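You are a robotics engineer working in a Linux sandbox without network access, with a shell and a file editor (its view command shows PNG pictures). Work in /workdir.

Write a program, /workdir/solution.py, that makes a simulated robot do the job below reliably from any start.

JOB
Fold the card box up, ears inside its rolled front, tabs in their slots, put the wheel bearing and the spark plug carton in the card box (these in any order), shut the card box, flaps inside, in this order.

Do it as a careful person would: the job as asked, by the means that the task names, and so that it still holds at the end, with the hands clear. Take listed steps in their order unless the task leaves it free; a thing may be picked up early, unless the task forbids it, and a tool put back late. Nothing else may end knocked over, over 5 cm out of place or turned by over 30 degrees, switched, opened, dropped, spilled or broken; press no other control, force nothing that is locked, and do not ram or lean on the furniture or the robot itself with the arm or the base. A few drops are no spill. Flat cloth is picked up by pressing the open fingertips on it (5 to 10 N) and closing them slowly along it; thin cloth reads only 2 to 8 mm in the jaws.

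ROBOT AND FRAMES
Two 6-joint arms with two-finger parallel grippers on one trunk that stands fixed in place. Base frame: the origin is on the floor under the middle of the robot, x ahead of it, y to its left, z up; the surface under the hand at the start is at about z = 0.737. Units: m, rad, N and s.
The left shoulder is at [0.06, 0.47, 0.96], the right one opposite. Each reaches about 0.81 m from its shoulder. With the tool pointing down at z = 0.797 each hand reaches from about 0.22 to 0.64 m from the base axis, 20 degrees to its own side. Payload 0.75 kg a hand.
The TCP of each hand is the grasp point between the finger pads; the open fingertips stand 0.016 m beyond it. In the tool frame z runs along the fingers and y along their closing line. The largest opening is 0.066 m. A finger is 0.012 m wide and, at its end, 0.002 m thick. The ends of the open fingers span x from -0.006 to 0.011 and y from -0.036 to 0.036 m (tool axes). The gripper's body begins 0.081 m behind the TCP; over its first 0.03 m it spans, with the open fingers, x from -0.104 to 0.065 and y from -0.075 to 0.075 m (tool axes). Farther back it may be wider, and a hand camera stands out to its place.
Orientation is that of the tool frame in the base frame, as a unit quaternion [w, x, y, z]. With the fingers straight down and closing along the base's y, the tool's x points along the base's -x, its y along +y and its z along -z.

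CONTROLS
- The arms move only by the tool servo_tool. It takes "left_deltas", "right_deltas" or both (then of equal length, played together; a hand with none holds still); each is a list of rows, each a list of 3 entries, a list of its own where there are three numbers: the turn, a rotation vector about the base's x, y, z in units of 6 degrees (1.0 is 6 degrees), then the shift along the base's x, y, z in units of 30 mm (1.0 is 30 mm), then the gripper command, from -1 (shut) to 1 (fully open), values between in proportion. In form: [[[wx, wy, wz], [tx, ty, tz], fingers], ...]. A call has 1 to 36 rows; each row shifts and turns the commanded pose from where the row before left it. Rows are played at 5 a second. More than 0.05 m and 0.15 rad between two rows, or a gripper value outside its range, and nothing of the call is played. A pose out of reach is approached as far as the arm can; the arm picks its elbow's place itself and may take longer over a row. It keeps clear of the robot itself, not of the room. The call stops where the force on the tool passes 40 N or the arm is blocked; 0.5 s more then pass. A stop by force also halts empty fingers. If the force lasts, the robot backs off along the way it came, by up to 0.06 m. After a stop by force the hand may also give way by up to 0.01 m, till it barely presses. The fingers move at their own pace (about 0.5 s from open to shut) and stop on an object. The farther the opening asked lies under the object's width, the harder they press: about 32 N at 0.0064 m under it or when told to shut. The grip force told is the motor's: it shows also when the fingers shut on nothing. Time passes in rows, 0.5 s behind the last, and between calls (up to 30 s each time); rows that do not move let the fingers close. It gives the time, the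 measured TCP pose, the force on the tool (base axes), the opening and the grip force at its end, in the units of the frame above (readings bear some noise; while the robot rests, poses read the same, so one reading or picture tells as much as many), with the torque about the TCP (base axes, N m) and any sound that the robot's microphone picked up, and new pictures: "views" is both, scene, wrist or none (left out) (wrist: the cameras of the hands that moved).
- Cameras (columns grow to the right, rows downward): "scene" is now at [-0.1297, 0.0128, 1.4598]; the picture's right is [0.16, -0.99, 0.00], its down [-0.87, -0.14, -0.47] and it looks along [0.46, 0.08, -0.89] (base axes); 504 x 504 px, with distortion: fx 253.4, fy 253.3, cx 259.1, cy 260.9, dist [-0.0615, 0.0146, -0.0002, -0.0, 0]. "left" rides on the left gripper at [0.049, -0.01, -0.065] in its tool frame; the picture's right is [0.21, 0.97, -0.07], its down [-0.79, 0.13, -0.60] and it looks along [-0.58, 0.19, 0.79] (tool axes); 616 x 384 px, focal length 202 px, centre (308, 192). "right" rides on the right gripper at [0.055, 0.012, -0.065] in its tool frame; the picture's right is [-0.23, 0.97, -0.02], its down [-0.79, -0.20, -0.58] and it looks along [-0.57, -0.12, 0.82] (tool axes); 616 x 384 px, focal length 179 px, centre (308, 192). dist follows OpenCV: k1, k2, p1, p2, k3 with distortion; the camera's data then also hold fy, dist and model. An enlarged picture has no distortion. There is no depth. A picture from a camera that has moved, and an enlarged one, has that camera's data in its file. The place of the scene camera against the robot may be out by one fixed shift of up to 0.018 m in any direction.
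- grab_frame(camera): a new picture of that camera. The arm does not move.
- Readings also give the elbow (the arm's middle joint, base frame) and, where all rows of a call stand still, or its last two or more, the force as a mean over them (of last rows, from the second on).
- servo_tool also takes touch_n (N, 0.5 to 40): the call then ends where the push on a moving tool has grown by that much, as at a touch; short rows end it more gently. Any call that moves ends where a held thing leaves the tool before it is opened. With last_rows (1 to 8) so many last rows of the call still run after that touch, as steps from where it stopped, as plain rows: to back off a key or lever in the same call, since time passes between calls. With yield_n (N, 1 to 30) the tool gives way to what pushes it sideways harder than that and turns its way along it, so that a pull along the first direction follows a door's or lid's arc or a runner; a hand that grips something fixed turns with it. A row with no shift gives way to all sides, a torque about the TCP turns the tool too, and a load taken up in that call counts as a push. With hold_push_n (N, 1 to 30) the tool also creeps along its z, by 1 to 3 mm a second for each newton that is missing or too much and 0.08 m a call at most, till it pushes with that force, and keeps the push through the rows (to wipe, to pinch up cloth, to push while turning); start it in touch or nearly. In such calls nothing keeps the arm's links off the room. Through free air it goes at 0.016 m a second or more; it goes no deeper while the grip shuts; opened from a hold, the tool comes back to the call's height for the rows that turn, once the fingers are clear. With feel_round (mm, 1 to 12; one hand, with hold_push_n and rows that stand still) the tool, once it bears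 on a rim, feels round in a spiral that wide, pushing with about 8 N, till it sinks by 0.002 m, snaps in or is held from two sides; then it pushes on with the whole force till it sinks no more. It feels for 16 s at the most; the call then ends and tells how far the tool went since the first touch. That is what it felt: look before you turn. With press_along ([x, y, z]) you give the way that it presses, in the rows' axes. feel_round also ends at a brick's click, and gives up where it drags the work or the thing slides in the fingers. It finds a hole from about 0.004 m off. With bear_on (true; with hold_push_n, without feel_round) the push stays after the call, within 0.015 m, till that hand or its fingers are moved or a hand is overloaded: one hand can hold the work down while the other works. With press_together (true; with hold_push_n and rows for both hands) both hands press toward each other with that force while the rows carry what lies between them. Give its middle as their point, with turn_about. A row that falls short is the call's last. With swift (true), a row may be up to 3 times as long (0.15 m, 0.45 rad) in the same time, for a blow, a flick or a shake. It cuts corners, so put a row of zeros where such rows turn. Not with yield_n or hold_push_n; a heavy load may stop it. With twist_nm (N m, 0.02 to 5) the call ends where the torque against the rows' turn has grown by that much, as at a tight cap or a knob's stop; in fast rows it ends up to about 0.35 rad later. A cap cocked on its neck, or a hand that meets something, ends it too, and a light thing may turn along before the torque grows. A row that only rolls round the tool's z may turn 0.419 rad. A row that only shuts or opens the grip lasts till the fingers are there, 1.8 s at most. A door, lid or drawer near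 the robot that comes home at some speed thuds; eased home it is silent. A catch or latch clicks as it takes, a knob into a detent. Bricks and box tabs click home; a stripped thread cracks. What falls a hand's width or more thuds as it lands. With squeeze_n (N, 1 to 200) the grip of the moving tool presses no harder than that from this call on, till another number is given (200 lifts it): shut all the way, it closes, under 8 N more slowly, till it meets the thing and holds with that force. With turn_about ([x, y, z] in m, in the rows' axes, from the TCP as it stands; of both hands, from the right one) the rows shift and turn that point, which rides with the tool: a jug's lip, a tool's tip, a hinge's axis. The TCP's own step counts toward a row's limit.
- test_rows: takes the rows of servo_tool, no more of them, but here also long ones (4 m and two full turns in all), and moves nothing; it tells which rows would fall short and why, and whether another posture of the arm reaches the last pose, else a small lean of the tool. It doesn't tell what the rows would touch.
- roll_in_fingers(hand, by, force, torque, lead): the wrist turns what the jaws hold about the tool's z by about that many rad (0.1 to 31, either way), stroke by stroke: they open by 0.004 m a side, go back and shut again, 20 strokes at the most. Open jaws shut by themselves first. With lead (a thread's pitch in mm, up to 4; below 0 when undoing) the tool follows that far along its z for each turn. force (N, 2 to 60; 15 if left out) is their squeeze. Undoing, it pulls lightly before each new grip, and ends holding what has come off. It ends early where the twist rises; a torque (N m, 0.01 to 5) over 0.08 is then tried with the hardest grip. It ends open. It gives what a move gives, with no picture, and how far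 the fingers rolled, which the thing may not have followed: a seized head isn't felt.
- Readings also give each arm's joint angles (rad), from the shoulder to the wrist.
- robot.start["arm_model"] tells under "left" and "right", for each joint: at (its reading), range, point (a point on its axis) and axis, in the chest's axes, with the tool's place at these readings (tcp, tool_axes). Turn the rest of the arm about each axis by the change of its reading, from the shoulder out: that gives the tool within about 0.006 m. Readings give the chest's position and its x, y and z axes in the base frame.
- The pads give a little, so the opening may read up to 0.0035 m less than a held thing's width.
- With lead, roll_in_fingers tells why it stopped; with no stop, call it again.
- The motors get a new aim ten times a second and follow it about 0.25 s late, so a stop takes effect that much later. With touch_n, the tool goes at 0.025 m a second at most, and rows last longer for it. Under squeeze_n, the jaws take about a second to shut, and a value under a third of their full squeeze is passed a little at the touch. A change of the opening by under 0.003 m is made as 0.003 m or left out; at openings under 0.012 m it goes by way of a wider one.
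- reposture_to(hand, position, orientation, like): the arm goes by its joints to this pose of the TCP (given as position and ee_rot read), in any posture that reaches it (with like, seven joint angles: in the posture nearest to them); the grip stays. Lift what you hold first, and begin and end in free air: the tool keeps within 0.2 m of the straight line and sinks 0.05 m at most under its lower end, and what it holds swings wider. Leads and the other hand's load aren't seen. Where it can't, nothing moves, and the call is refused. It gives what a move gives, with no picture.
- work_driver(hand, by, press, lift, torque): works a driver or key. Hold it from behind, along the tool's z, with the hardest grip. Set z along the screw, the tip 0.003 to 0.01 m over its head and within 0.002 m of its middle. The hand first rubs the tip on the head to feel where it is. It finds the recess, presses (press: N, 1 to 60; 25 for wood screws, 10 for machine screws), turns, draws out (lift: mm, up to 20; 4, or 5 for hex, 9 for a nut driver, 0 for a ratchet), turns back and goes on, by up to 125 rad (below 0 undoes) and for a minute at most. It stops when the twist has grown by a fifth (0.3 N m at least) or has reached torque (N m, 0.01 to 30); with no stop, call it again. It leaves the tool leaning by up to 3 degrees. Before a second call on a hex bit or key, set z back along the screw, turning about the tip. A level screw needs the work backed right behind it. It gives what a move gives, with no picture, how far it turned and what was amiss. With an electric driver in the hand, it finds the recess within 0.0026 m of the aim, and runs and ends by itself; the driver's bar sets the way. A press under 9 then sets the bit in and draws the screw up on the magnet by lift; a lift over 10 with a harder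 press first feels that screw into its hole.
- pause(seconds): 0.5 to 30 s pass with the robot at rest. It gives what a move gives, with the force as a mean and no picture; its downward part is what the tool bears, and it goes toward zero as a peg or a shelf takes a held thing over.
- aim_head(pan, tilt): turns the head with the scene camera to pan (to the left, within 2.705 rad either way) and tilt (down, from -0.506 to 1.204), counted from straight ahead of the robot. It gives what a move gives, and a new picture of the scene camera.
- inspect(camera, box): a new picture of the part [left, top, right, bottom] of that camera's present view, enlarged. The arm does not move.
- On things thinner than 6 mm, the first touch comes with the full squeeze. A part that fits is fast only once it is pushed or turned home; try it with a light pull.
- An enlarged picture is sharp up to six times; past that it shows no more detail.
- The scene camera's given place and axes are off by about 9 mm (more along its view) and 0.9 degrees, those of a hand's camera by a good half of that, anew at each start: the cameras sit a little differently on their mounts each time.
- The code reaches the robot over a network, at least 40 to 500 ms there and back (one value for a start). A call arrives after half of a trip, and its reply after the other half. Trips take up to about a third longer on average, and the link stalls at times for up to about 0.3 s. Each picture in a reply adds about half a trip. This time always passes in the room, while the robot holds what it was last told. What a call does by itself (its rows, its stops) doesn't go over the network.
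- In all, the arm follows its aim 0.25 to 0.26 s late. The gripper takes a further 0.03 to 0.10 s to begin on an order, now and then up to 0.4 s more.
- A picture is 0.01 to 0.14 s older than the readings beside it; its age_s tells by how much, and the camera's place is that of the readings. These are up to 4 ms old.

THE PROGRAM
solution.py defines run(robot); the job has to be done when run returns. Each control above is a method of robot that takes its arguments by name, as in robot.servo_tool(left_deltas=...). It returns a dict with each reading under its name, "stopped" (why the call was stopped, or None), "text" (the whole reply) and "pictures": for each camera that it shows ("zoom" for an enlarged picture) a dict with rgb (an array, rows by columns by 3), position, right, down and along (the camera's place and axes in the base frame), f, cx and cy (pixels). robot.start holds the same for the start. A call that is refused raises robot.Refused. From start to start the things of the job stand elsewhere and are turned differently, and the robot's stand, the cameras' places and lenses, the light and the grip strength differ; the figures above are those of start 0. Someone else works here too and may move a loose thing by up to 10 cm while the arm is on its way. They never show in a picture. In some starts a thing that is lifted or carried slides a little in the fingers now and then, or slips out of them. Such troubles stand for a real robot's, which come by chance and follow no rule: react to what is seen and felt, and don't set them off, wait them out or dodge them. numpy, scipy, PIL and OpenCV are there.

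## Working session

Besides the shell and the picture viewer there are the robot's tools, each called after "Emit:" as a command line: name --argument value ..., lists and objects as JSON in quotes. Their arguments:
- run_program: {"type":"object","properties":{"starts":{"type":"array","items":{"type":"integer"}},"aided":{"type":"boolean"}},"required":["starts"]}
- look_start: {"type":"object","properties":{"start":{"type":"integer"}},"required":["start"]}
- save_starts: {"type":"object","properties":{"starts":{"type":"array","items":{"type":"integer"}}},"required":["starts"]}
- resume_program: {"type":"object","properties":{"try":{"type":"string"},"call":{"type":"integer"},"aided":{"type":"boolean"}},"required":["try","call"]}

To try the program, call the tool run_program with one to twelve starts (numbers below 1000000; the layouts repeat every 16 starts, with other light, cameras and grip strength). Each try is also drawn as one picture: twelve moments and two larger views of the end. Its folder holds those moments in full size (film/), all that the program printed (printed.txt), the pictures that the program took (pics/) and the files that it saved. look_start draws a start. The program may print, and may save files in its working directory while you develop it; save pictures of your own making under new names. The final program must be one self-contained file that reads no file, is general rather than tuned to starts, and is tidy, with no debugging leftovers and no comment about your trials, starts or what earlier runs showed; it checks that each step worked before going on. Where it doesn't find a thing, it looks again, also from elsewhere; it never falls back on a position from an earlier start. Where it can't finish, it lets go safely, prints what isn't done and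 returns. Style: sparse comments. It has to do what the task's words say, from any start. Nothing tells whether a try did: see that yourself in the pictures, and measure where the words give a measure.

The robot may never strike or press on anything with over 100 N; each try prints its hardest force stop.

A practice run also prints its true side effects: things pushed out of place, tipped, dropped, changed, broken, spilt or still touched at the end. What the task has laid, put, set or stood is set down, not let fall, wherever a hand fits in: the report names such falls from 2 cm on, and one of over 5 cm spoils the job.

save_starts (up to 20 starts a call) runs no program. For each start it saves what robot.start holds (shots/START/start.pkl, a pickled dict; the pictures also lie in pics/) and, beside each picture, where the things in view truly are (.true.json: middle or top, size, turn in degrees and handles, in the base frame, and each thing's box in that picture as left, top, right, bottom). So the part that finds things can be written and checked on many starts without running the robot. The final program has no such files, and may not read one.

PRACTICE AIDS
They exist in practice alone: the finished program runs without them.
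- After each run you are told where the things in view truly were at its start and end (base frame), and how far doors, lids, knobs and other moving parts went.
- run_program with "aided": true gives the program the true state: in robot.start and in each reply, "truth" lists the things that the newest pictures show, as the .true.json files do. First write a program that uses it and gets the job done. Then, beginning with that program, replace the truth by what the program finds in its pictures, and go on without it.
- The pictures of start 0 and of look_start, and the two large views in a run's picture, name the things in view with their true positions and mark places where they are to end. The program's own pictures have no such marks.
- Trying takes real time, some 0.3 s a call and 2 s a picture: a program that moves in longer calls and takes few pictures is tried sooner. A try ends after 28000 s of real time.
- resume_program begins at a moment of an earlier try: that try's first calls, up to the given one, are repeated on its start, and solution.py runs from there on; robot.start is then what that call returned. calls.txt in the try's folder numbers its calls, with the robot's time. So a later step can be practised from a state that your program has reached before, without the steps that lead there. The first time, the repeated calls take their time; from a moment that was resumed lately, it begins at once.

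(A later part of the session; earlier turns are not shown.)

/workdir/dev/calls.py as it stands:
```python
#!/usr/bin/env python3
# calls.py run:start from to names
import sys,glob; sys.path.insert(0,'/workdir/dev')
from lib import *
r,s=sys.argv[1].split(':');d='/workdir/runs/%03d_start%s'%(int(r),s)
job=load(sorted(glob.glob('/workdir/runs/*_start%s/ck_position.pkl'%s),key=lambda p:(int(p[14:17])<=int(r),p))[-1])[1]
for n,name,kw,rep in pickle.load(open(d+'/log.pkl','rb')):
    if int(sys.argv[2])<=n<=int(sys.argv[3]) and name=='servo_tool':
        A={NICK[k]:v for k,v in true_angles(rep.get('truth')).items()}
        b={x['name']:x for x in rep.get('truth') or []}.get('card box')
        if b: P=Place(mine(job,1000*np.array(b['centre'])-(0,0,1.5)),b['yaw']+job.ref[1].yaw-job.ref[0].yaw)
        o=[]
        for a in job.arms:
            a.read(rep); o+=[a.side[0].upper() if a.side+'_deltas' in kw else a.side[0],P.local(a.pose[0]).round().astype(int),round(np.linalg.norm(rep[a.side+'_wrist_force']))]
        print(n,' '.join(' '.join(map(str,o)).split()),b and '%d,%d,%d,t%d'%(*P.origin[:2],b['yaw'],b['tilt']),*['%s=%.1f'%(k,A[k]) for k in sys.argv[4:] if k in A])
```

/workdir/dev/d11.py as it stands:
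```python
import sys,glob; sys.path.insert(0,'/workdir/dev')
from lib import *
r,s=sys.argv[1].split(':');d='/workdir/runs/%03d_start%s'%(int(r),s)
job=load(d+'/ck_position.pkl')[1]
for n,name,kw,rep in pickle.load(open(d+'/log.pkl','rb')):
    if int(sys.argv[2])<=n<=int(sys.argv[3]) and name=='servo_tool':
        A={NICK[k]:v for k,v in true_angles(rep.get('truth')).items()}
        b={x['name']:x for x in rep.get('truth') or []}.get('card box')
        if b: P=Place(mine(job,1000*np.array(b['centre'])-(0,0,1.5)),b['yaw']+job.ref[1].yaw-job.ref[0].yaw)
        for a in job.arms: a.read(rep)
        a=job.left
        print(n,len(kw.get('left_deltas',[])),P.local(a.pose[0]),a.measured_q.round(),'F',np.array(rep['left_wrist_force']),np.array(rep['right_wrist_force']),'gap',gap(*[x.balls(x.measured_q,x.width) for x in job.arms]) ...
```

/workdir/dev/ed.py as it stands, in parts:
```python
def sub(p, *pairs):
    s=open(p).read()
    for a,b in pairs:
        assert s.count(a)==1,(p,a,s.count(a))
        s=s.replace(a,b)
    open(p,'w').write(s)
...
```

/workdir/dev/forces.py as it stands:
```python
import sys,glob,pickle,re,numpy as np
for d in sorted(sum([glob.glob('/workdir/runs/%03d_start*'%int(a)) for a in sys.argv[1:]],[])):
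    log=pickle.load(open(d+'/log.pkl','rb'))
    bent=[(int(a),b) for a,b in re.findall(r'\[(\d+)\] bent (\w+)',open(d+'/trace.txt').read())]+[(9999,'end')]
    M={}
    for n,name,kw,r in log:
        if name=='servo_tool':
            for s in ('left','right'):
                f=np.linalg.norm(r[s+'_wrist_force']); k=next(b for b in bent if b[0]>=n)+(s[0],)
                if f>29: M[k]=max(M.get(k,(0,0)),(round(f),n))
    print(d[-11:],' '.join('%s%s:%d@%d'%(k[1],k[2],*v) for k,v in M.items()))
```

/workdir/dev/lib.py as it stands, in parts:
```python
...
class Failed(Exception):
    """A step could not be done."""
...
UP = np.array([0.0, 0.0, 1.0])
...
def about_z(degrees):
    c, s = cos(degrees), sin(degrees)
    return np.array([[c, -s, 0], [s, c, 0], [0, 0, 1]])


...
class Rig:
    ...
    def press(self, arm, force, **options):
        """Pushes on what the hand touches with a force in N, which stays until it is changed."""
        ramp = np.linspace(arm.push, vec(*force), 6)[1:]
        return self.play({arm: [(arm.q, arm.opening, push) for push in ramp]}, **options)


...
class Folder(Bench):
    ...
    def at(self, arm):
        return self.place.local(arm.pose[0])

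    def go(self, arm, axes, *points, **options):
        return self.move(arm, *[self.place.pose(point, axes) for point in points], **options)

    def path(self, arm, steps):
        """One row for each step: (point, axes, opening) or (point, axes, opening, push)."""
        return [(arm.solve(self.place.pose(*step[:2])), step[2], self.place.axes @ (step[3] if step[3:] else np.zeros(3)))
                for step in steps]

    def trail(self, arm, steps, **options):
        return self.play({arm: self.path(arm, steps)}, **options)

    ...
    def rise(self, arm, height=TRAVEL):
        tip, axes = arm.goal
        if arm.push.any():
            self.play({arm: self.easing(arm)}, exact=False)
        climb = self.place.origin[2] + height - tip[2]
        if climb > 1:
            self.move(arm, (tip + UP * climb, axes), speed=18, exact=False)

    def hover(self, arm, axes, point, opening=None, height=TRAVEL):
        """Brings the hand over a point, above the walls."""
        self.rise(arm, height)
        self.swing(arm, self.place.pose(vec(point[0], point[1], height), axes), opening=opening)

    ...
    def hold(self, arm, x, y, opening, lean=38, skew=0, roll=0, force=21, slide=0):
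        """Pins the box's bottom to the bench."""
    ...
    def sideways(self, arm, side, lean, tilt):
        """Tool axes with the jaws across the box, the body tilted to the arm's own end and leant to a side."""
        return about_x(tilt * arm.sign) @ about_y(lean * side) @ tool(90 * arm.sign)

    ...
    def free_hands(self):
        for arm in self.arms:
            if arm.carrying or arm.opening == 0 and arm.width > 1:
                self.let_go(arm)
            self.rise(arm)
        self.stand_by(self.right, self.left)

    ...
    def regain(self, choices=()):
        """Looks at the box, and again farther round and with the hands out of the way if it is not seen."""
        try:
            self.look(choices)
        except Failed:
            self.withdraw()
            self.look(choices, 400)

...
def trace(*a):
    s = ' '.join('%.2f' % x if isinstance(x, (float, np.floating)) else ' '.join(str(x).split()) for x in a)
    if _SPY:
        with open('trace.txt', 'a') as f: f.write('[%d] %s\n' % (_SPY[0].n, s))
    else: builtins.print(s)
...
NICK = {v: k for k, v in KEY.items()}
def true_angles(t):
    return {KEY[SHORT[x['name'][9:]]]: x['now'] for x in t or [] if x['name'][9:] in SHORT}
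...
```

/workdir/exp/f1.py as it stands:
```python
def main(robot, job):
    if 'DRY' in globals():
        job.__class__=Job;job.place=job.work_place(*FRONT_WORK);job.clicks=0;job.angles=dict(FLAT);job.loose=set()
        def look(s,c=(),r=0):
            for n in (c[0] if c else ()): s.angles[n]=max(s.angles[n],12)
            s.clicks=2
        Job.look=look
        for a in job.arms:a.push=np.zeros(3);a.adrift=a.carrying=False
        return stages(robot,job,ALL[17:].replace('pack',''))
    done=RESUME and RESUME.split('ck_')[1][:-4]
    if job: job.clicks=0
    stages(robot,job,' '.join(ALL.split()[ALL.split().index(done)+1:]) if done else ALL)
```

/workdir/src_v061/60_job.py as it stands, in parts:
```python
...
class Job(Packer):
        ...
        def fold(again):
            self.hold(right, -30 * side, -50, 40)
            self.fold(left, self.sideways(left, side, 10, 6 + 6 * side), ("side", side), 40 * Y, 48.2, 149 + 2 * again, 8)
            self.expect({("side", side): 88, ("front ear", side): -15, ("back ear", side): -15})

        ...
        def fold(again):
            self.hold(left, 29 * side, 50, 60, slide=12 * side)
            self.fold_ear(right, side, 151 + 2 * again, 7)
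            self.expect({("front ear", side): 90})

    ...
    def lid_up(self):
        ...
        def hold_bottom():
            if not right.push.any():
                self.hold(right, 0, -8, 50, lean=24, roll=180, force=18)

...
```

Emit:
run_program --starts '[19,23,26,28,29,30]' --aided true

```text
start 19: the program ran to its end; ended at 1184 s after 530 calls; force stops 0; side effects: none; picture: runs/062_start19/film.png
truly, at the start (base frame, m): card box middle [0.43, 0.061, 0.737], turned 35.0 degrees; wheel bearing middle [0.267, -0.143, 0.745], turned -92.0 degrees; card box inside top [0.429, 0.062, 0.739], turned 35.0 degrees; spark plug carton middle [0.519, -0.165, 0.748], turned -10.0 degrees; card box back wall middle [0.375, 0.139, 0.737], turned to -0.0 degrees (shut 90.0, open 0.0); card box lid middle [0.323, 0.213, 0.737], turned to -0.0 degrees (shut 90.0, open 0.0); card box left lid wing middle [0.243, 0.16, 0.737], turned to 0.0 degrees (shut 90.0, open 0.0); card box left back ear middle [0.289, 0.078, 0.737], turned to 0.0 degrees (shut 90.0, open 0.0); card box right lid wing middle [0.399, 0.27, 0.737], turned to 0.0 degrees (shut 90.0, open 0.0); card box lid flap middle [0.273, 0.283, 0.737], turned to 0.0 degrees (shut 90.0, open 0.0); card box right back ear middle [0.461, 0.199, 0.737], turned to 0.0 degrees (shut 90.0, open 0.0); card box left side middle [0.344, 0.0, 0.737], turned to -0.0 degrees (shut 90.0, open 0.0); card box right side middle [0.516, 0.122, 0.737], turned to -0.0 degrees (shut 90.0, open 0.0); card box left front ear middle [0.4, -0.08, 0.737], turned to -0.0 degrees (shut 90.0, open 0.0); card box front wall middle [0.485, -0.018, 0.737], turned to -0.0 degrees (shut 90.0, open 0.0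); card box wall top middle [0.501, -0.04, 0.737], turned to -0.0 degrees (shut 90.0, open 0.0)
truly, at the end (base frame, m): card box middle [0.388, -0.007, 0.737], turned -1.0 degrees; card box inside top [0.388, -0.005, 0.739], turned -1.0 degrees; spark plug carton middle [0.427, 0.001, 0.751], turned 88.0 degrees; card box wall top middle [0.387, -0.075, 0.786], turned to 80.0 degrees (shut 90.0, open 0.0); card box front wall middle [0.387, -0.078, 0.762], turned to 89.5 degrees (shut 90.0, open 0.0); card box inner wall middle [0.387, -0.071, 0.763], turned to 99.0 degrees (shut 90.0, open 0.0); card box lid flap middle [0.387, -0.067, 0.763], turned to 86.1 degrees (shut 90.0, open 0.0); card box lid middle [0.388, 0.0, 0.784], turned to 93.6 degrees (shut 90.0, open 0.0); card box right lid wing middle [0.462, -0.003, 0.766], turned to 98.5 degrees (shut 90.0, open 0.0); card box right side middle [0.47, -0.008, 0.762], turned to 89.9 degrees (shut 90.0, open 0.0); card box left lid wing middle [0.313, -0.001, 0.766], turned to 94.9 degrees (shut 90.0, open 0.0); card box left side middle [0.306, -0.005, 0.762], turned to 89.4 degrees (shut 90.0, open 0.0); card box back wall middle [0.389, 0.066, 0.762], turned to 87.5 degrees (shut 90.0, open 0.0); card box right back ear middle [0.444, 0.061, 0.761], turned to 89.4 degrees (shut 90.0, open 0.0); card box left back ear middle [0.334, 0.063, 0.762], turned to 89.4 degrees (shut 90.0, open 0.0); orange fuse middle [0.543, -0.367, 0.761], turned -58.0 degrees
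truly, parts that move: card box back wall turns from 90 (shut) to 0 (open) degrees: -0 at the start, -2.8 to 90.6 on the way, 87.5 at the end; card box lid turns from 90 (shut) to 0 (open) degrees: -0 at the start, -0.4 to 93.6 on the way, 93.6 at the end; card box left lid wing turns from 90 (shut) to 0 (open) degrees: 0 at the start, 0 to 160.3 on the way, 94.9 at the end; card box left back ear turns from 90 (shut) to 0 (open) degrees: 0 at the start, -29.4 to 156.7 on the way, 89.4 at the end; card box right lid wing turns from 90 (shut) to 0 (open) degrees: 0 at the start, -0.1 to 166.2 on the way, 98.5 at the end; card box lid flap turns from 90 (shut) to 0 (open) degrees: 0 at the start, 0 to 104.1 on the way, 86.1 at the end; card box right back ear turns from 90 (shut) to 0 (open) degrees: 0 at the start, -30.1 to 158.5 on the way, 89.4 at the end; card box left side turns from 90 (shut) to 0 (open) degrees: -0 at the start, -0 to 147 on the way, 89.4 at the end

start 23: the program ran to its end; ended at 1294 s after 550 calls; force stops 0; side effects: none; picture: runs/062_start23/film.png
truly, at the start (base frame, m): card box middle [0.38, 0.123, 0.741], turned -22.0 degrees; wheel bearing middle [0.313, -0.107, 0.749], turned -132.0 degrees; card box inside top [0.38, 0.124, 0.743], turned -22.0 degrees; spark plug carton middle [0.4, -0.128, 0.75], turned 37.0 degrees; card box lid middle [0.448, 0.296, 0.741], turned to -0.0 degrees (shut 90.0, open 0.0); card box back wall middle [0.415, 0.212, 0.741], turned to -0.0 degrees (shut 90.0, open 0.0); card box right lid wing middle [0.537, 0.264, 0.741], turned to 0.0 degrees (shut 90.0, open 0.0); card box lid flap middle [0.479, 0.376, 0.741], turned to 0.0 degrees (shut 90.0, open 0.0);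 card box right back ear middle [0.513, 0.173, 0.741], turned to 0.0 degrees (shut 90.0, open 0.0); card box left lid wing middle [0.361, 0.334, 0.741], turned to 0.0 degrees (shut 90.0, open 0.0); card box left back ear middle [0.316, 0.25, 0.741], turned to 0.0 degrees (shut 90.0, open 0.0); box leaflet middle [0.709, 0.258, 0.872], turned -88.0 degrees; card box right side middle [0.478, 0.084, 0.741], turned to -0.0 degrees (shut 90.0, open 0.0); card box left side middle [0.281, 0.161, 0.741], turned to -0.0 degrees (shut 90.0, open 0.0); card box inner wall middle [0.325, -0.017, 0.741], turned to 0.0 degrees (shut 90.0, open 0.0); card box wall top middle [0.334, 0.008, 0.741], turned to -0.0 degrees (shut 90.0, open 0.0)
truly, at the end (base frame, m): card box middle [0.378, -0.02, 0.741], turned 1.0 degrees; wheel bearing middle [0.356, -0.021, 0.752], turned -131.0 degrees; card box inside top [0.378, -0.018, 0.743], turned 1.0 degrees; card box wall top middle [0.38, -0.088, 0.79], turned to 80.3 degrees (shut 90.0, open 0.0); card box front wall middle [0.38, -0.092, 0.765], turned to 89.5 degrees (shut 90.0, open 0.0); card box inner wall middle [0.38, -0.085, 0.767], turned to 98.7 degrees (shut 90.0, open 0.0); card box lid flap middle [0.38, -0.08, 0.763], turned to 84.6 degrees (shut 90.0, open 0.0); blue fuse middle [0.476, -0.3, 0.766], turned -97.0 degrees; card box lid middle [0.378, -0.013, 0.786], turned to 95.1 degrees (shut 90.0, open 0.0); card box right side middle [0.46, -0.018, 0.765], turned to 89.7 degrees (shut 90.0, open 0.0); card box right lid wing middle [0.453, -0.013, 0.768], turned to 96.2 degrees (shut 90.0, open 0.0); card box left lid wing middle [0.303, -0.017, 0.768], turned to 95.3 degrees (shut 90.0, open 0.0); card box left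 side middle [0.297, -0.022, 0.765], turned to 89.7 degrees (shut 90.0, open 0.0); red fuse middle [0.471, -0.344, 0.766], turned -97.0 degrees; green fuse middle [0.534, -0.307, 0.766], turned -97.0 degrees; card box back wall middle [0.376, 0.053, 0.765], turned to 87.6 degrees (shut 90.0, open 0.0)
truly, parts that move: card box lid turns from 90 (shut) to 0 (open) degrees: -0 at the start, -0.1 to 95.1 on the way, 95.1 at the end; card box back wall turns from 90 (shut) to 0 (open) degrees: -0 at the start, -1.6 to 90.6 on the way, 87.6 at the end; card box right lid wing turns from 90 (shut) to 0 (open) degrees: 0 at the start, 0 to 162.5 on the way, 96.2 at the end; card box lid flap turns from 90 (shut) to 0 (open) degrees: 0 at the start, 0 to 102.6 on the way, 84.6 at the end; card box right back ear turns from 90 (shut) to 0 (open) degrees: 0 at the start, -27.9 to 158.7 on the way, 89.6 at the end; card box left lid wing turns from 90 (shut) to 0 (open) degrees: 0 at the start, 0 to 160.9 on the way, 95.3 at the end; card box left back ear turns from 90 (shut) to 0 (open) degrees: 0 at the start, -33.7 to 157.8 on the way, 89.4 at the end; card box right side turns from 90 (shut) to 0 (open) degrees: -0 at the start, -0 to 146.5 on the way, 89.7 at the end

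start 26: the program ran to its end; ended at 1230 s after 563 calls; force stops 0; side effects: none; picture: runs/062_start26/film.png
truly, at the start (base frame, m): card box middle [0.408, 0.125, 0.747], turned 23.0 degrees; wheel bearing middle [0.334, -0.075, 0.754], turned -46.0 degrees; card box inside top [0.407, 0.127, 0.748], turned 23.0 degrees; spark plug carton middle [0.487, -0.104, 0.757], turned -8.0 degrees; card box back wall middle [0.371, 0.214, 0.747], turned to -0.0 degrees (shut 90.0, open 0.0); card box right back ear middle [0.469, 0.254, 0.747], turned to 0.0 degrees (shut 90.0, open 0.0); card box right side middle [0.505, 0.166, 0.747], turned to -0.0 degrees (shut 90.0, open 0.0); card box lid middle [0.336, 0.297, 0.747], turned to -0.0 degrees (shut 90.0, open 0.0); card box left front ear middle [0.348, -0.005, 0.747], turned to -0.0 degrees (shut 90.0, open 0.0); card box right lid wing middle [0.423, 0.337, 0.747], turned to 0.0 degrees (shut 90.0, open 0.0); card box left back ear middle [0.274, 0.173, 0.747], turned to 0.0 degrees (shut 90.0, open 0.0); card box left side middle [0.31, 0.085, 0.747], turned to -0.0 degrees (shut 90.0, open 0.0); card box front wall middle [0.445, 0.037, 0.747], turned to -0.0 degrees (shut 90.0, open 0.0); card box left lid wing middle [0.247, 0.264, 0.747], turned to 0.0 degrees (shut 90.0, open 0.0); card box right front ear middle [0.543, 0.076, 0.747], turned to -0.0 degrees (shut 90.0, open 0.0); card box inner wall middle [0.465, -0.013, 0.747], turned to 0.0 degrees (shut 90.0, open 0.0)
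truly, at the end (base frame, m): card box middle [0.382, -0.014, 0.747], turned 1.0 degrees; card box inside top [0.382, -0.012, 0.748], turned 1.0 degrees; card box wall top middle [0.384, -0.082, 0.795], turned to 80.1 degrees (shut 90.0, open 0.0); card box front wall middle [0.384, -0.086, 0.771], turned to 89.5 degrees (shut 90.0, open 0.0); card box inner wall middle [0.384, -0.078, 0.772], turned to 98.9 degrees (shut 90.0, open 0.0); card box lid flap middle [0.384, -0.074, 0.775], turned to 86.8 degrees (shut 90.0, open 0.0); card box lid middle [0.382, -0.007, 0.795], turned to 92.8 degrees (shut 90.0, open 0.0); card box right lid wing middle [0.457, -0.008, 0.777], turned to 96.7 degrees (shut 90.0, open 0.0); card box right side middle [0.464, -0.012, 0.771], turned to 89.2 degrees (shut 90.0, open 0.0); blue fuse middle [0.489, -0.317, 0.773], turned -69.0 degrees; card box left lid wing middle [0.307, -0.011, 0.776], turned to 95.1 degrees (shut 90.0, open 0.0); card box left side middle [0.301, -0.015, 0.771], turned to 89.7 degrees (shut 90.0, open 0.0); green fuse middle [0.546, -0.296, 0.773], turned -69.0 degrees; card box back wall middle [0.381, 0.059, 0.771], turned to 87.4 degrees (shut 90.0, open 0.0); card box right back ear middle [0.436, 0.056, 0.771], turned to 89.5 degrees (shut 90.0, open 0.0); card box left back ear middle [0.327, 0.054, 0.771], turned to 89.4 degrees (shut 90.0, open 0.0)
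truly, parts that move: card box back wall turns from 90 (shut) to 0 (open) degrees: -0 at the start, -1.6 to 90.7 on the way, 87.4 at the end; card box right back ear turns from 90 (shut) to 0 (open) degrees: 0 at the start, -25 to 161.3 on the way, 89.5 at the end; card box right side turns from 90 (shut) to 0 (open) degrees: -0 at the start, -0 to 145.1 on the way, 89.2 at the end; card box lid turns from 90 (shut) to 0 (open) degrees: -0 at the start, -0.4 to 92.8 on the way, 92.8 at the end; card box left front ear turns from 90 (shut) to 0 (open) degrees: -0 at the start, -25.9 to 153.3 on the way, 89.6 at the end; card box right lid wing turns from 90 (shut) to 0 (open) degrees: 0 at the start, 0 to 163.5 on the way, 96.7 at the end; card box left back ear turns from 90 (shut) to 0 (open) degrees: 0 at the start, -25.9 to 157.9 on the way, 89.4 at the end; card box left side turns from 90 (shut) to 0 (open) degrees: -0 at the start, -0 to 145.4 on the way, 89.7 at the end

start 28: the program ran to its end; ended at 1171 s after 499 calls; force stops 0; side effects: none; picture: runs/062_start28/film.png
truly, at the start (base frame, m): card box middle [0.394, 0.09, 0.749], turned -7.0 degrees; wheel bearing middle [0.288, -0.125, 0.756], turned -68.0 degrees; card box inside top [0.395, 0.092, 0.751], turned -7.0 degrees; spark plug carton middle [0.561, -0.132, 0.758], turned -9.0 degrees; card box left side middle [0.29, 0.104, 0.749], turned to -0.0 degrees (shut 90.0, open 0.0); card box left back ear middle [0.302, 0.198, 0.749], turned to 0.0 degrees (shut 90.0, open 0.0); card box back wall middle [0.407, 0.185, 0.749], turned to -0.0 degrees (shut 90.0, open 0.0); card box left front ear middle [0.277, 0.007, 0.749], turned to -0.0 degrees (shut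 90.0, open 0.0); card box front wall middle [0.382, -0.005, 0.749], turned to -0.0 degrees (shut 90.0, open 0.0); card box left lid wing middle [0.324, 0.29, 0.749], turned to 0.0 degrees (shut 90.0, open 0.0); card box lid middle [0.418, 0.275, 0.749], turned to -0.0 degrees (shut 90.0, open 0.0); card box wall top middle [0.379, -0.032, 0.749], turned to -0.0 degrees (shut 90.0, open 0.0); card box right side middle [0.499, 0.077, 0.749], turned to -0.0 degrees (shut 90.0, open 0.0); card box right back ear middle [0.511, 0.171, 0.749], turned to 0.0 degrees (shut 90.0, open 0.0); card box inner wall middle [0.375, -0.059, 0.749], turned to 0.0 degrees (shut 90.0, open 0.0); card box right front ear middle [0.487, -0.02, 0.749], turned to -0.0 degrees (shut 90.0, open 0.0)
truly, at the end (base frame, m): card box middle [0.383, -0.028, 0.749], turned 0.0 degrees; card box inside top [0.384, -0.026, 0.751], turned 0.0 degrees; spark plug carton middle [0.423, -0.026, 0.761], turned 89.0 degrees; card box wall top middle [0.383, -0.097, 0.798], turned to 81.4 degrees (shut 90.0, open 0.0); card box front wall middle [0.383, -0.1, 0.774], turned to 89.5 degrees (shut 90.0, open 0.0); card box inner wall middle [0.383, -0.093, 0.775], turned to 97.7 degrees (shut 90.0, open 0.0); card box lid flap middle [0.383, -0.088, 0.774], turned to 85.7 degrees (shut 90.0, open 0.0); card box lid middle [0.384, -0.021, 0.796], turned to 94.0 degrees (shut 90.0, open 0.0); card box right lid wing middle [0.459, -0.024, 0.778], turned to 96.0 degrees (shut 90.0, open 0.0); card box right side middle [0.465, -0.029, 0.774], turned to 89.7 degrees (shut 90.0, open 0.0); card box left lid wing middle [0.308, -0.023, 0.777], turned to 94.8 degrees (shut 90.0, open 0.0); card box left side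 middle [0.302, -0.028, 0.774], turned to 90.4 degrees (shut 90.0, open 0.0); card box back wall middle [0.384, 0.044, 0.774], turned to 87.5 degrees (shut 90.0, open 0.0); card box right back ear middle [0.439, 0.04, 0.773], turned to 89.4 degrees (shut 90.0, open 0.0); card box left back ear middle [0.33, 0.041, 0.773], turned to 89.4 degrees (shut 90.0, open 0.0); blue fuse middle [0.556, -0.364, 0.774], turned -82.0 degrees
truly, parts that move: card box left side turns from 90 (shut) to 0 (open) degrees: -0 at the start, -0 to 147.1 on the way, 90.4 at the end; card box left back ear turns from 90 (shut) to 0 (open) degrees: 0 at the start, -29.5 to 161.4 on the way, 89.4 at the end; card box back wall turns from 90 (shut) to 0 (open) degrees: -0 at the start, -1.3 to 90.7 on the way, 87.5 at the end; card box left front ear turns from 90 (shut) to 0 (open) degrees: -0 at the start, -29.6 to 150.8 on the way, 89.6 at the end; card box front wall turns from 90 (shut) to 0 (open) degrees: -0 at the start, -0 to 90.5 on the way, 89.5 at the end; card box left lid wing turns from 90 (shut) to 0 (open) degrees: 0 at the start, 0 to 160 on the way, 94.8 at the end; card box lid turns from 90 (shut) to 0 (open) degrees: -0 at the start, -0.1 to 94 on the way, 94 at the end; card box wall top turns from 90 (shut) to 0 (open) degrees: -0 at the start, -0.2 to 97.8 on the way, 81.4 at the end

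start 29: the program ran to its end; ended at 1183 s after 534 calls; force stops 1, the hardest at 40 N; side effects: none; picture: runs/062_start29/film.png
truly, at the start (base frame, m): card box middle [0.423, 0.108, 0.75], turned -12.0 degrees; wheel bearing middle [0.319, -0.118, 0.757], turned -96.0 degrees; card box inside top [0.423, 0.11, 0.752], turned -12.0 degrees; spark plug carton middle [0.545, -0.145, 0.761], turned 113.0 degrees; card box left side middle [0.319, 0.129, 0.75], turned to -0.0 degrees (shut 90.0, open 0.0); card box inner wall middle [0.392, -0.039, 0.75], turned to 0.0 degrees (shut 90.0, open 0.0); card box left back ear middle [0.339, 0.223, 0.75], turned to 0.0 degrees (shut 90.0, open 0.0); card box left front ear middle [0.3, 0.034, 0.75], turned to -0.0 degrees (shut 90.0, open 0.0); card box wall top middle [0.398, -0.013, 0.75], turned to -0.0 degrees (shut 90.0, open 0.0); card box back wall middle [0.442, 0.202, 0.75], turned to -0.0 degrees (shut 90.0, open 0.0); card box front wall middle [0.403, 0.014, 0.75], turned to -0.0 degrees (shut 90.0, open 0.0); card box right front ear middle [0.506, -0.009, 0.75], turned to -0.0 degrees (shut 90.0, open 0.0); blue fuse middle [0.476, -0.422, 0.774], turned -71.0 degrees; card box left lid wing middle [0.368, 0.313, 0.75], turned to 0.0 degrees (shut 90.0, open 0.0); green fuse middle [0.528, -0.404, 0.774], turned -71.0 degrees; card box right side middle [0.526, 0.086, 0.75], turned to -0.0 degrees (shut 90.0, open 0.0)
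truly, at the end (base frame, m): card box middle [0.383, -0.023, 0.75], turned -2.0 degrees; card box inside top [0.383, -0.022, 0.752], turned -2.0 degrees; spark plug carton middle [0.423, -0.021, 0.764], turned 88.0 degrees; card box wall top middle [0.381, -0.092, 0.799], turned to 80.9 degrees (shut 90.0, open 0.0); card box front wall middle [0.381, -0.095, 0.775], turned to 89.5 degrees (shut 90.0, open 0.0); card box inner wall middle [0.381, -0.088, 0.776], turned to 98.2 degrees (shut 90.0, open 0.0); card box lid flap middle [0.381, -0.084, 0.776], turned to 86.0 degrees (shut 90.0, open 0.0); card box lid middle [0.383, -0.016, 0.797], turned to 93.7 degrees (shut 90.0, open 0.0); card box right lid wing middle [0.457, -0.021, 0.779], turned to 98.1 degrees (shut 90.0, open 0.0); card box right side middle [0.464, -0.026, 0.775], turned to 89.4 degrees (shut 90.0, open 0.0); card box left lid wing middle [0.308, -0.017, 0.779], turned to 95.9 degrees (shut 90.0, open 0.0); card box left side middle [0.301, -0.021, 0.775], turned to 90.2 degrees (shut 90.0, open 0.0); card box back wall middle [0.385, 0.049, 0.775], turned to 87.5 degrees (shut 90.0, open 0.0); card box right back ear middle [0.439, 0.043, 0.775], turned to 89.8 degrees (shut 90.0, open 0.0); card box left back ear middle [0.33, 0.046, 0.774], turned to 89.5 degrees (shut 90.0, open 0.0); blue fuse middle [0.476, -0.422, 0.774], turned -71.0 degrees
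truly, parts that move: card box left side turns from 90 (shut) to 0 (open) degrees: -0 at the start, -0 to 146.7 on the way, 90.2 at the end; card box inner wall turns from 90 (shut) to 0 (open) degrees: 0 at the start, 0 to 107.5 on the way, 98.2 at the end; card box left back ear turns from 90 (shut) to 0 (open) degrees: 0 at the start, -27.9 to 156.5 on the way, 89.5 at the end; card box left front ear turns from 90 (shut) to 0 (open) degrees: -0 at the start, -27.9 to 150.9 on the way, 89.6 at the end; card box wall top turns from 90 (shut) to 0 (open) degrees: -0 at the start, -0.2 to 97.6 on the way, 80.9 at the end; card box back wall turns from 90 (shut) to 0 (open) degrees: -0 at the start, -2.1 to 90.7 on the way, 87.5 at the end; card box front wall turns from 90 (shut) to 0 (open) degrees: -0 at the start, -0.1 to 90.5 on the way, 89.5 at the end; card box right front ear turns from 90 (shut) to 0 (open) degrees: -0 at the start, -27.3 to 151.4 on the way, 89.6 at the end

start 30: the program ran to its end; ended at 1302 s after 589 calls; force stops 0; side effects: none; picture: runs/062_start30/film.png
truly, at the start (base frame, m): card box middle [0.446, 0.124, 0.74], turned -32.0 degrees; wheel bearing middle [0.314, -0.059, 0.747], turned -119.0 degrees; card box inside top [0.447, 0.126, 0.741], turned -32.0 degrees; spark plug carton middle [0.431, -0.112, 0.75], turned 58.0 degrees; card box inner wall middle [0.367, -0.003, 0.74], turned to 0.0 degrees (shut 90.0, open 0.0); card box wall top middle [0.381, 0.02, 0.74], turned to -0.0 degrees (shut 90.0, open 0.0); card box front wall middle [0.395, 0.043, 0.74], turned to -0.0 degrees (shut 90.0, open 0.0); card box right front ear middle [0.484, -0.014, 0.74], turned to -0.0 degrees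 (shut 90.0, open 0.0); card box left side middle [0.356, 0.18, 0.74], turned to -0.0 degrees (shut 90.0, open 0.0); card box left back ear middle [0.406, 0.261, 0.74], turned to 0.0 degrees (shut 90.0, open 0.0); card box left front ear middle [0.305, 0.097, 0.74], turned to -0.0 degrees (shut 90.0, open 0.0); card box back wall middle [0.496, 0.206, 0.74], turned to -0.0 degrees (shut 90.0, open 0.0); card box left lid wing middle [0.465, 0.335, 0.74], turned to 0.0 degrees (shut 90.0, open 0.0); card box right side middle [0.536, 0.069, 0.74], turned to -0.0 degrees (shut 90.0, open 0.0); blue fuse middle [0.543, -0.294, 0.763], turned -97.0 degrees; card box lid middle [0.544, 0.283, 0.74], turned to -0.0 degrees (shut 90.0, open 0.0)
truly, at the end (base frame, m): card box middle [0.387, -0.013, 0.74], turned 1.0 degrees; card box wall top middle [0.388, -0.081, 0.788], turned to 79.9 degrees (shut 90.0, open 0.0); card box front wall middle [0.388, -0.085, 0.764], turned to 89.5 degrees (shut 90.0, open 0.0); card box inner wall middle [0.388, -0.078, 0.765], turned to 99.1 degrees (shut 90.0, open 0.0); card box lid flap middle [0.388, -0.073, 0.765], turned to 86.0 degrees (shut 90.0, open 0.0); card box lid middle [0.386, -0.006, 0.786], turned to 93.7 degrees (shut 90.0, open 0.0); card box right side middle [0.468, -0.011, 0.764], turned to 89.5 degrees (shut 90.0, open 0.0); card box left lid wing middle [0.311, -0.01, 0.768], turned to 95.2 degrees (shut 90.0, open 0.0); card box left side middle [0.305, -0.015, 0.764], turned to 89.8 degrees (shut 90.0, open 0.0); card box back wall middle [0.385, 0.06, 0.764], turned to 87.5 degrees (shut 90.0, open 0.0); yellow fuse middle [0.592, -0.342, 0.763], turned -97.0 degrees; fuse rack middle [0.622, -0.325,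 0.748], turned -97.0 degrees; box leaflet middle [0.769, 0.117, 0.871], turned -91.0 degrees; steel flange middle [0.507, 0.678, 0.774], turned -86.0 degrees
truly, parts that move: card box inner wall turns from 90 (shut) to 0 (open) degrees: 0 at the start, 0 to 109.8 on the way, 99.1 at the end; card box wall top turns from 90 (shut) to 0 (open) degrees: -0 at the start, -0.2 to 97.6 on the way, 79.9 at the end; card box front wall turns from 90 (shut) to 0 (open) degrees: -0 at the start, -0 to 90.5 on the way, 89.5 at the end; card box right front ear turns from 90 (shut) to 0 (open) degrees: -0 at the start, -27.8 to 151.6 on the way, 89.6 at the end; card box left side turns from 90 (shut) to 0 (open) degrees: -0 at the start, -0 to 147.6 on the way, 89.8 at the end; card box left back ear turns from 90 (shut) to 0 (open) degrees: 0 at the start, -32.1 to 159.1 on the way, 89.4 at the end; card box left front ear turns from 90 (shut) to 0 (open) degrees: -0 at the start, -32.1 to 153.5 on the way, 89.6 at the end; card box back wall turns from 90 (shut) to 0 (open) degrees: -0 at the start, -1.1 to 90.7 on the way, 87.5 at the end
```

```bash
cd /workdir && ./s 62 | sed -E 's/\[[0-9]+\]SEEN [^;]*;//g; s/ +/ /g; s/ the readings are from after the stop//g' | cut -c1-1100; python3 dev/forces.py 62; grep -h "SEEN" runs/062*/trace.txt | awk '{print $3}' | sort -n | head -5 | xargs
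```

```text
== 062_start19 04_22:17 fS=4 fS=11 fS=86 nS=13 nS=86 fFE=87 nFE=90 WT=12 FW=39 [293]TEXT 'heard: click click'; [294]note clicks 2 0 12; nBE=94 fBE=93 nW=14 fW=13 FL=14 nW=95 fW=97 FL=53 BW=11 [468]TEXT 'the right wrist leant on something up to 9 N'; [469]TEXT 'the right wrist leant on something up to 7 N'; BW=44 grip[485] grip[498] [517]note lag -0.48 -3.28; [523]note tucked 105 93 87; LID=93
== 062_start23 04_22:17 grip[27] grip[41] fS=5 fS=12 fS=85 nS=13 nS=86 fFE=84 nFE=88 WT=12 FW=38 [314]TEXT 'heard: click click'; [315]note clicks 2 0 8; nBE=95 fBE=93 nW=13 fW=11 FL=14 nW=94 fW=95 FL=52 BW=11 BW=42 grip[506] grip[519] [537]note lag -0.11 -0.90; [543]note tucked 105 96 87; LID=95
== 062_start26 04_22:17 grip[27] grip[41] [42]TEXT 'stopped in row 8 right hand: the held thing left the tool'; [42]trouble Moving the carton again: stopped in row 8 right hand: the held thing left the tool.; grip[54] fS=5 fS=12 fS=84 nS=13 nS=84 fFE=85 nFE=84 WT=12 FW=37 [325]TEXT 'heard: click click'; [326]note clicks 2 0 4; nBE=95 fBE=96 nW=15 fW=14 FL=13 nW=95 fW=93 FL=54 BW=11 BW=47 grip[519] grip[532] [550]note lag -0.06 -2.85; [556]note tucked 105 91 87; LID=93
== 062_start28 04_22:17 grip[27] fS=10 fS=87 nS=13 nS=86 fFE=86 nFE=88 WT=14 FW=37 [262]TEXT 'heard: click click'; [263]note clicks 2 0 4; nBE=94 fBE=95 nW=14 fW=13 FL=13 nW=93 fW=95 FL=57 BW=11 BW=43 grip[454] grip[467] [486]note lag -0.52 0.35; [492]note tucked 105 95 87; LID=93
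== 062_start29 04_22:17 grip[27] fS=10 fS=85 nS=14 nS=86 fFE=84 nFE=86 WT=10 FW=36 [276]TEXT 'heard: click click'; [277]note clicks 2 0 4; nBE=92 fBE=95 nW=16 fW=15 FL=14 [398]TEXT 'stopped in row 15 left hand: the force on the tool passed its limit at 40 N'; [398]trouble Bending a crease again: stopped in row 15 left hand: the force on the tool passed its limit at 40 N.; nW=13 nW=94 fW=97 FL=54 BW=11 BW=46 grip[490] grip[503] [521]note lag -0.95 -0.91; [527]note tucked 105 92 87; LID=94
== 062_start30 04_22:17 grip[27] grip[41] fS=5 fS=12 fS=84 nS=13 nS=86 fFE=82 nFE=87 WT=12 FW=36 [329]TEXT 'heard: click click'; [330]note clicks 2 0 8; nBE=96 fBE=96 nW=14 fW=12 FL=12 nW=95 fW=94 FL=53 BW=11 BW=42 grip[522] grip[535] [535]trouble Moving the carton again: the carton is not in the jaws.; grip[545] [546]TEXT 'stopped in row 14 right hand: the held thing left the tool'; [546]trouble Moving the carton again: stopped in row 14 right hand: the held thing left the tool.; grip[557] [576]note lag -0.15 -1.14; [582]note tucked 105 94 87; LID=92
062_start19 fSr:30@80 FWl:32@270 nBEl:32@292 nWl:29@349 FLl:31@392 nWl:32@415
062_start23 fSr:32@127 WTr:29@269 FWl:30@293 nBEl:30@313 FLl:29@413
062_start26 fSr:32@120 fFEl:29@246 nFEl:29@264 nBEl:30@321
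062_start28 fSr:34@79 nFEl:31@205 FWl:29@252 nBEl:30@266 FLl:30@361 nWr:30@384
062_start29 fSr:31@98 fFEl:32@200 nFEl:31@220 FWl:32@262 nBEl:31@271 nWl:35@332 fWl:29@353 FLl:31@375 nWl:31@419
062_start30 fSr:32@120 fSr:32@142
0.61 0.62 0.63 0.64 0.64
```

```bash
cd /workdir && grep -l "leant" runs/0[456]*/trace.txt | while read f; do echo $f $(grep leant $f | cut -c1-80|head -3); done; python3 dev/calls.py 62:19 464 474 BW LID FL nW fW; python3 dev/d11.py 62:19 467 470 | cut -c1-190; python3 dev/calls.py 62:28 436 440 BW LID FL nW fW;  python3 dev/calls.py 62:29 472 476 BW LID FL; python3 dev/calls.py 62:23 488 492 BW LID FL; python3 dev/calls.py 62:26 501 505 BW LID FL; python3 dev/calls.py 62:30 504 508 BW LID FL
```

```text
runs/062_start19/trace.txt [468] TEXT ['the right wrist leant on something, up to 9 N'] [469] TEXT ['the right wrist leant on something, up to 7 N']
464 L [ 0 248 129] 8 r [-1 -5 5] 23 386,-7,-1,t0 BW=13.1 LID=0.1 FL=57.3
465 L [ 3 287 130] 6 r [-1 -5 5] 24 386,-7,-1,t0 BW=13.1 LID=0.1 FL=57.3
466 L [ 3 247 19] 10 r [-1 -5 5] 24 386,-7,-1,t0 LID=0.0 FL=57.3 fW=99.2
467 L [ 0 76 159] 13 r [-1 -5 5] 24 386,-7,-1,t0 BW=83.1 LID=10.6 FL=57.3 nW=95.4 fW=99.1
468 L [ 2 16 146] 21 r [-1 -5 5] 24 386,-7,-1,t0 BW=90.6 LID=30.4 FL=57.1 nW=95.4 fW=99.1
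469 L [ -1 177 119] 4 r [-1 -5 5] 22 386,-7,-1,t0 LID=13.9 FL=57.1 nW=95.4
470 L [ 0 225 118] 12 r [-1 -5 5] 23 386,-7,-1,t0 BW=45.8 LID=13.9 FL=57.1
471 l [ 1 228 119] 13 R [-1 -5 7] 12 385,-9,-1,t0 BW=45.2 LID=13.7 FL=57.1
472 l [ 1 228 119] 13 R [ 3 -1 130] 6 385,-9,-1,t0 LID=13.7 FL=57.1 nW=95.4 fW=99.1
473 l [ 1 228 119] 13 R [ 6 -146 130] 13 385,-9,-1,t0 BW=45.2 LID=13.7 FL=57.1 nW=95.4 fW=99.1
467 24 [  0.1  75.5 158.6] [ 37.  22. 102.  60.  40. -93.] F [-9.2  9.   0.8] [ 7.2  8.8 20.9] gap (76, 0, 18) table 163 plate 188 xmax 469 nW 95.4
468 35 [  1.7  15.9 146.2] [ 43.  29.  92.  58.  37. -85.] F [-11.8  16.7   5.1] [ 6.7  8.7 21.6] gap (31, 5, 18) table 151 plate 181 xmax 470 nW 95.4
469 14 [ -1.3 176.5 118.5] [  24.   19.  117.   68.   44. -115.] F [ 0.9 -1.2  3.2] [ 7.5  6.3 20.1] gap (156, 0, 18) table 122 plate 164 xmax 469 nW 95.4
470 2 [  0.1 225.1 118.4] [  16.   17.  120.   65.   48. -119.] F [ 9.4 -3.5 -5.8] [ 7.8  6.2 20.7] gap (204, 0, 18) table 122 plate 166 xmax 471 nW None
436 L [ 1 76 158] 11 r [ -2 -10 5] 23 390,-19,-1,t0 BW=82.7 LID=10.7 FL=59.7 nW=95.3 fW=96.7
437 L [ 2 12 145] 13 r [ -2 -10 5] 23 390,-19,-1,t0 BW=90.6 LID=32.6 FL=59.7 nW=95.3 fW=96.7
438 L [ -1 178 119] 4 r [ -2 -10 5] 23 390,-19,-1,t0 LID=15.2 FL=59.7 fW=96.7
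439 L [ 0 227 118] 11 r [ -2 -10 5] 23 390,-19,-1,t0 BW=46.0 LID=15.2 FL=59.7
440 l [ 1 230 118] 11 R [-2 -9 8] 9 389,-21,-1,t0 BW=45.6 LID=15.1 FL=59.7
472 L [ 2 76 159] 11 r [ 0 -12 5] 23 385,-17,-1,t0 BW=82.8 LID=10.7 FL=58.1
473 L [ 3 12 145] 13 r [ 0 -12 5] 23 385,-17,-1,t0 BW=90.6 LID=32.6 FL=58.1
474 L [ 0 178 119] 4 r [ 0 -12 5] 24 385,-17,-1,t0 LID=15.2 FL=58.1
475 L [ 0 228 119] 12 r [ 0 -12 5] 23 385,-17,-1,t0 BW=45.9 LID=15.2 FL=58.1
476 l [ 1 231 120] 11 R [ -1 -12 6] 9 384,-19,-1,t0 BW=45.5 LID=15.1 FL=58.1
488 L [ 0 76 159] 13 r [ 0 -10 5] 26 385,-13,1,t0 BW=82.7 LID=10.7 FL=56.8
489 L [ 1 12 145] 14 r [ 0 -10 5] 27 385,-13,1,t0 BW=90.6 LID=32.4 FL=56.8
490 L [ -1 177 119] 5 r [ 0 -10 5] 25 385,-13,1,t0 LID=15.0 FL=56.8
491 L [ -1 226 118] 13 r [ 0 -10 5] 26 385,-13,1,t0 BW=46.0 LID=15.0 FL=56.8
492 l [ 1 229 118] 13 R [ -1 -11 6] 8 383,-15,1,t0 BW=45.3 LID=14.9 FL=56.8
501 L [ 1 76 159] 13 r [ -3 -10 5] 24 385,-13,1,t0 BW=82.7 LID=10.7 FL=58.5
502 L [ 1 11 145] 13 r [ -3 -10 5] 22 385,-13,1,t0 BW=90.6 LID=32.2 FL=58.5
503 L [ 1 176 118] 5 r [ -3 -10 5] 23 385,-13,1,t0 LID=15.0 FL=58.5
504 L [ 2 224 116] 13 r [ -3 -10 5] 23 385,-13,1,t0 BW=45.9 LID=15.0 FL=58.5
505 l [ 3 227 116] 13 R [ -4 -10 9] 7 384,-15,1,t0 BW=45.4 LID=14.8 FL=58.5
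504 L [ 1 11 145] 13 r [ 1 -10 5] 23 388,-13,1,t0 BW=90.7 LID=32.7 FL=57.3
505 L [ 1 175 119] 4 r [ 1 -10 5] 23 388,-13,1,t0 LID=15.2 FL=57.3
506 L [ 4 225 120] 11 r [ 1 -10 5] 23 388,-13,1,t0 BW=46.0 LID=15.2 FL=57.3
507 l [ 4 227 120] 12 R [-1 -9 10] 10 387,-14,1,t0 BW=45.6 LID=15.1 FL=57.3
508 l [ 4 227 120] 10 R [ 2 -8 132] 7 387,-14,1,t0 LID=15.1 FL=57.3
```

```bash
cd /workdir && python3 - <<'E'
import sys; sys.path.insert(0,'dev')
from ed import *
sub('src/60_job.py',("self.hold(right, 0, -8, 50, lean=24, roll=180, force=18)","self.hold(right, 0, -13, 50, lean=26, roll=180, force=18)"))
E
python3 dev/build.py exp/f1.py 47:0 position && python3 dev/dry.py | tail -12 | cut -c1-200
cat > exp/g3.py <<'E'
def main(robot, job):
    job.__class__=Job
    left,right=job.arms; side=-1
    def reach(self, arm, first, out):
        point, axes, opening, push = first
        outside = point + 11 * out
        self.hover(arm, axes, outside, opening)
        self.go(arm, axes, outside + 9 * UP, speed=15, rest=2)
        steps=([(outside + z * UP, axes, opening, min(z - 3, 0) * UP) for z in (6, 3, 1, 0, 0)]
                   + [(point + d * out, axes, opening, -3 * UP - 2 * out) for d in (9, 7, 5, 3, 1, 0)]
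                   + [(point, axes, opening, s * push - (3 - 2 * s) * UP) for s in (0.4, 0.6, 0.8, 1)])
        for part in ([[s] for s in steps] if MODE=='rows' else [steps]):
            r=self.trail(arm,part)
            A={NICK[k]:v for k,v in true_angles(r.get('truth')).items()}
            trace('note',MODE,self.at(arm),'goal',part[-1][0],'F',np.array(r['left_wrist_force']),'way',arm.way.astype(int),A.get('nW'))
        raise Failed('ok')
    Job.reach_under=reach
    axes = job.sideways(left, side, 10, 8 + 6 * side) @ about_z(180)
    job.hold(right, 0, 140, 60, lean=39, skew=9, force=18)
    job.hover(left, axes, (90 * side, 250))
    global MODE
    for MODE in ('all','rows','all','all','all'):
        try: job.fold(left, axes, ("wing", side), 214 * Y, 40.3, 162, 7)
        except Failed as e:
            if str(e)!='ok':
                job.free_hands();job.regain();job.hold(right, 0, 140, 60, lean=39, skew=9, force=18);job.hover(left, axes, (90 * side, 250));continue
        job.press(left,(0,0,0)); job.go(left,axes,job.at(left)+(-15,0,3),speed=5); job.rise(left)
E
python3 dev/build.py exp/g3.py 62:29 tipped 62:19 tipped
```

```text
resume 047_start0 92
![114] fold<fold<sides rows 10 gap (113, 9, 17) plate 103 table 26 xmax 610 l sh<57 el>40 wr 61..86 roll -102..-64 dq 7
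![115] fold<fold<sides rows 7 gap (106, 17, 10) plate 103 table 26 xmax 604 l sh<62 el>41 wr 78..84 roll -66..-64 dq 1
![116] fold<fold<sides rows 15 gap (96, 17, 10) plate 103 table 26 xmax 604 l sh<63 el>43 wr 74..78 roll -67..-66 dq 1
![298] fold_ear<fold<back_ears rows 6 gap (11, 17, 14) plate 73 table 59 xmax 465 l sh<37 el>96 wr 28..29 roll -70..-70 dq 1
![299] fold_ear<fold<back_ears rows 6 gap (15, 17, 14) plate 90 table 65 xmax 465 l sh<36 el>96 wr 30..33 roll -69..-64 dq 0
dry done, 880 s
resume 062_start29 388
resume 062_start19 405
```

Emit:
resume_program --try "062_start29" --call 388 --aided true

```text
start 29: the program ran to its end; ended at 990 s after 90 calls; force stops 3, the hardest at 40 N; side effects: parts box lid is still touched; picture: runs/063_start29/film.png
truly, at the start (base frame, m): card box middle [0.423, 0.108, 0.75], turned -12.0 degrees; wheel bearing middle [0.319, -0.118, 0.757], turned -96.0 degrees; card box inside top [0.423, 0.11, 0.752], turned -12.0 degrees; spark plug carton middle [0.545, -0.145, 0.761], turned 113.0 degrees; card box left side middle [0.319, 0.129, 0.75], turned to -0.0 degrees (shut 90.0, open 0.0); card box inner wall middle [0.392, -0.039, 0.75], turned to 0.0 degrees (shut 90.0, open 0.0); card box left back ear middle [0.339, 0.223, 0.75], turned to 0.0 degrees (shut 90.0, open 0.0); card box left front ear middle [0.3, 0.034, 0.75], turned to -0.0 degrees (shut 90.0, open 0.0); card box wall top middle [0.398, -0.013, 0.75], turned to -0.0 degrees (shut 90.0, open 0.0); card box back wall middle [0.442, 0.202, 0.75], turned to -0.0 degrees (shut 90.0, open 0.0); card box front wall middle [0.403, 0.014, 0.75], turned to -0.0 degrees (shut 90.0, open 0.0); card box right front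 ear middle [0.506, -0.009, 0.75], turned to -0.0 degrees (shut 90.0, open 0.0); blue fuse middle [0.476, -0.422, 0.774], turned -71.0 degrees; card box left lid wing middle [0.368, 0.313, 0.75], turned to 0.0 degrees (shut 90.0, open 0.0); green fuse middle [0.528, -0.404, 0.774], turned -71.0 degrees; card box right side middle [0.526, 0.086, 0.75], turned to -0.0 degrees (shut 90.0, open 0.0)
truly, at the end (base frame, m): card box middle [0.384, -0.019, 0.75], turned -1.0 degrees; wheel bearing middle [0.473, -0.152, 0.757], turned -96.0 degrees; card box inside top [0.384, -0.017, 0.752], turned -1.0 degrees; spark plug carton middle [0.545, -0.145, 0.761], turned 113.0 degrees; card box back wall middle [0.385, 0.077, 0.75], turned to -0.0 degrees (shut 90.0, open 0.0); card box lid middle [0.386, 0.167, 0.75], turned to 0.1 degrees (shut 90.0, open 0.0); card box left back ear middle [0.33, 0.049, 0.774], turned to 91.0 degrees (shut 90.0, open 0.0); card box right back ear middle [0.439, 0.046, 0.775], turned to 94.5 degrees (shut 90.0, open 0.0); card box left lid wing middle [0.291, 0.171, 0.755], turned to 13.9 degrees (shut 90.0, open 0.0); card box right lid wing middle [0.48, 0.169, 0.755], turned to 14.9 degrees (shut 90.0, open 0.0); card box lid flap middle [0.387, 0.252, 0.755], turned to 14.3 degrees (shut 90.0, open 0.0); card box left side middle [0.302, -0.018, 0.775], turned to 90.2 degrees (shut 90.0, open 0.0); card box right side middle [0.465, -0.02, 0.775], turned to 88.9 degrees (shut 90.0, open 0.0); card box inner wall middle [0.383, -0.084, 0.776], turned to 98.2 degrees (shut 90.0, open 0.0); card box wall top middle [0.383, -0.088, 0.799], turned to 80.8 degrees (shut 90.0, open 0.0); card box front wall middle [0.383, -0.091, 0.775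], turned to 89.5 degrees (shut 90.0, open 0.0)
truly, parts that move: card box left side turns from 90 (shut) to 0 (open) degrees: -0 at the start, -0 to 146.7 on the way, 90.2 at the end; card box inner wall turns from 90 (shut) to 0 (open) degrees: 0 at the start, 0 to 107.5 on the way, 98.2 at the end; card box left back ear turns from 90 (shut) to 0 (open) degrees: 0 at the start, -27.9 to 156.5 on the way, 91 at the end; card box left front ear turns from 90 (shut) to 0 (open) degrees: -0 at the start, -27.9 to 150.9 on the way, 89.6 at the end; card box wall top turns from 90 (shut) to 0 (open) degrees: -0 at the start, -0.2 to 97.6 on the way, 80.8 at the end; card box back wall turns from 90 (shut) to 0 (open) degrees: -0 at the start, -2.1 to 10 on the way, -0 at the end; card box front wall turns from 90 (shut) to 0 (open) degrees: -0 at the start, -0.1 to 90.5 on the way, 89.5 at the end; card box right front ear turns from 90 (shut) to 0 (open) degrees: -0 at the start, -27.3 to 151.4 on the way, 89.6 at the end
```

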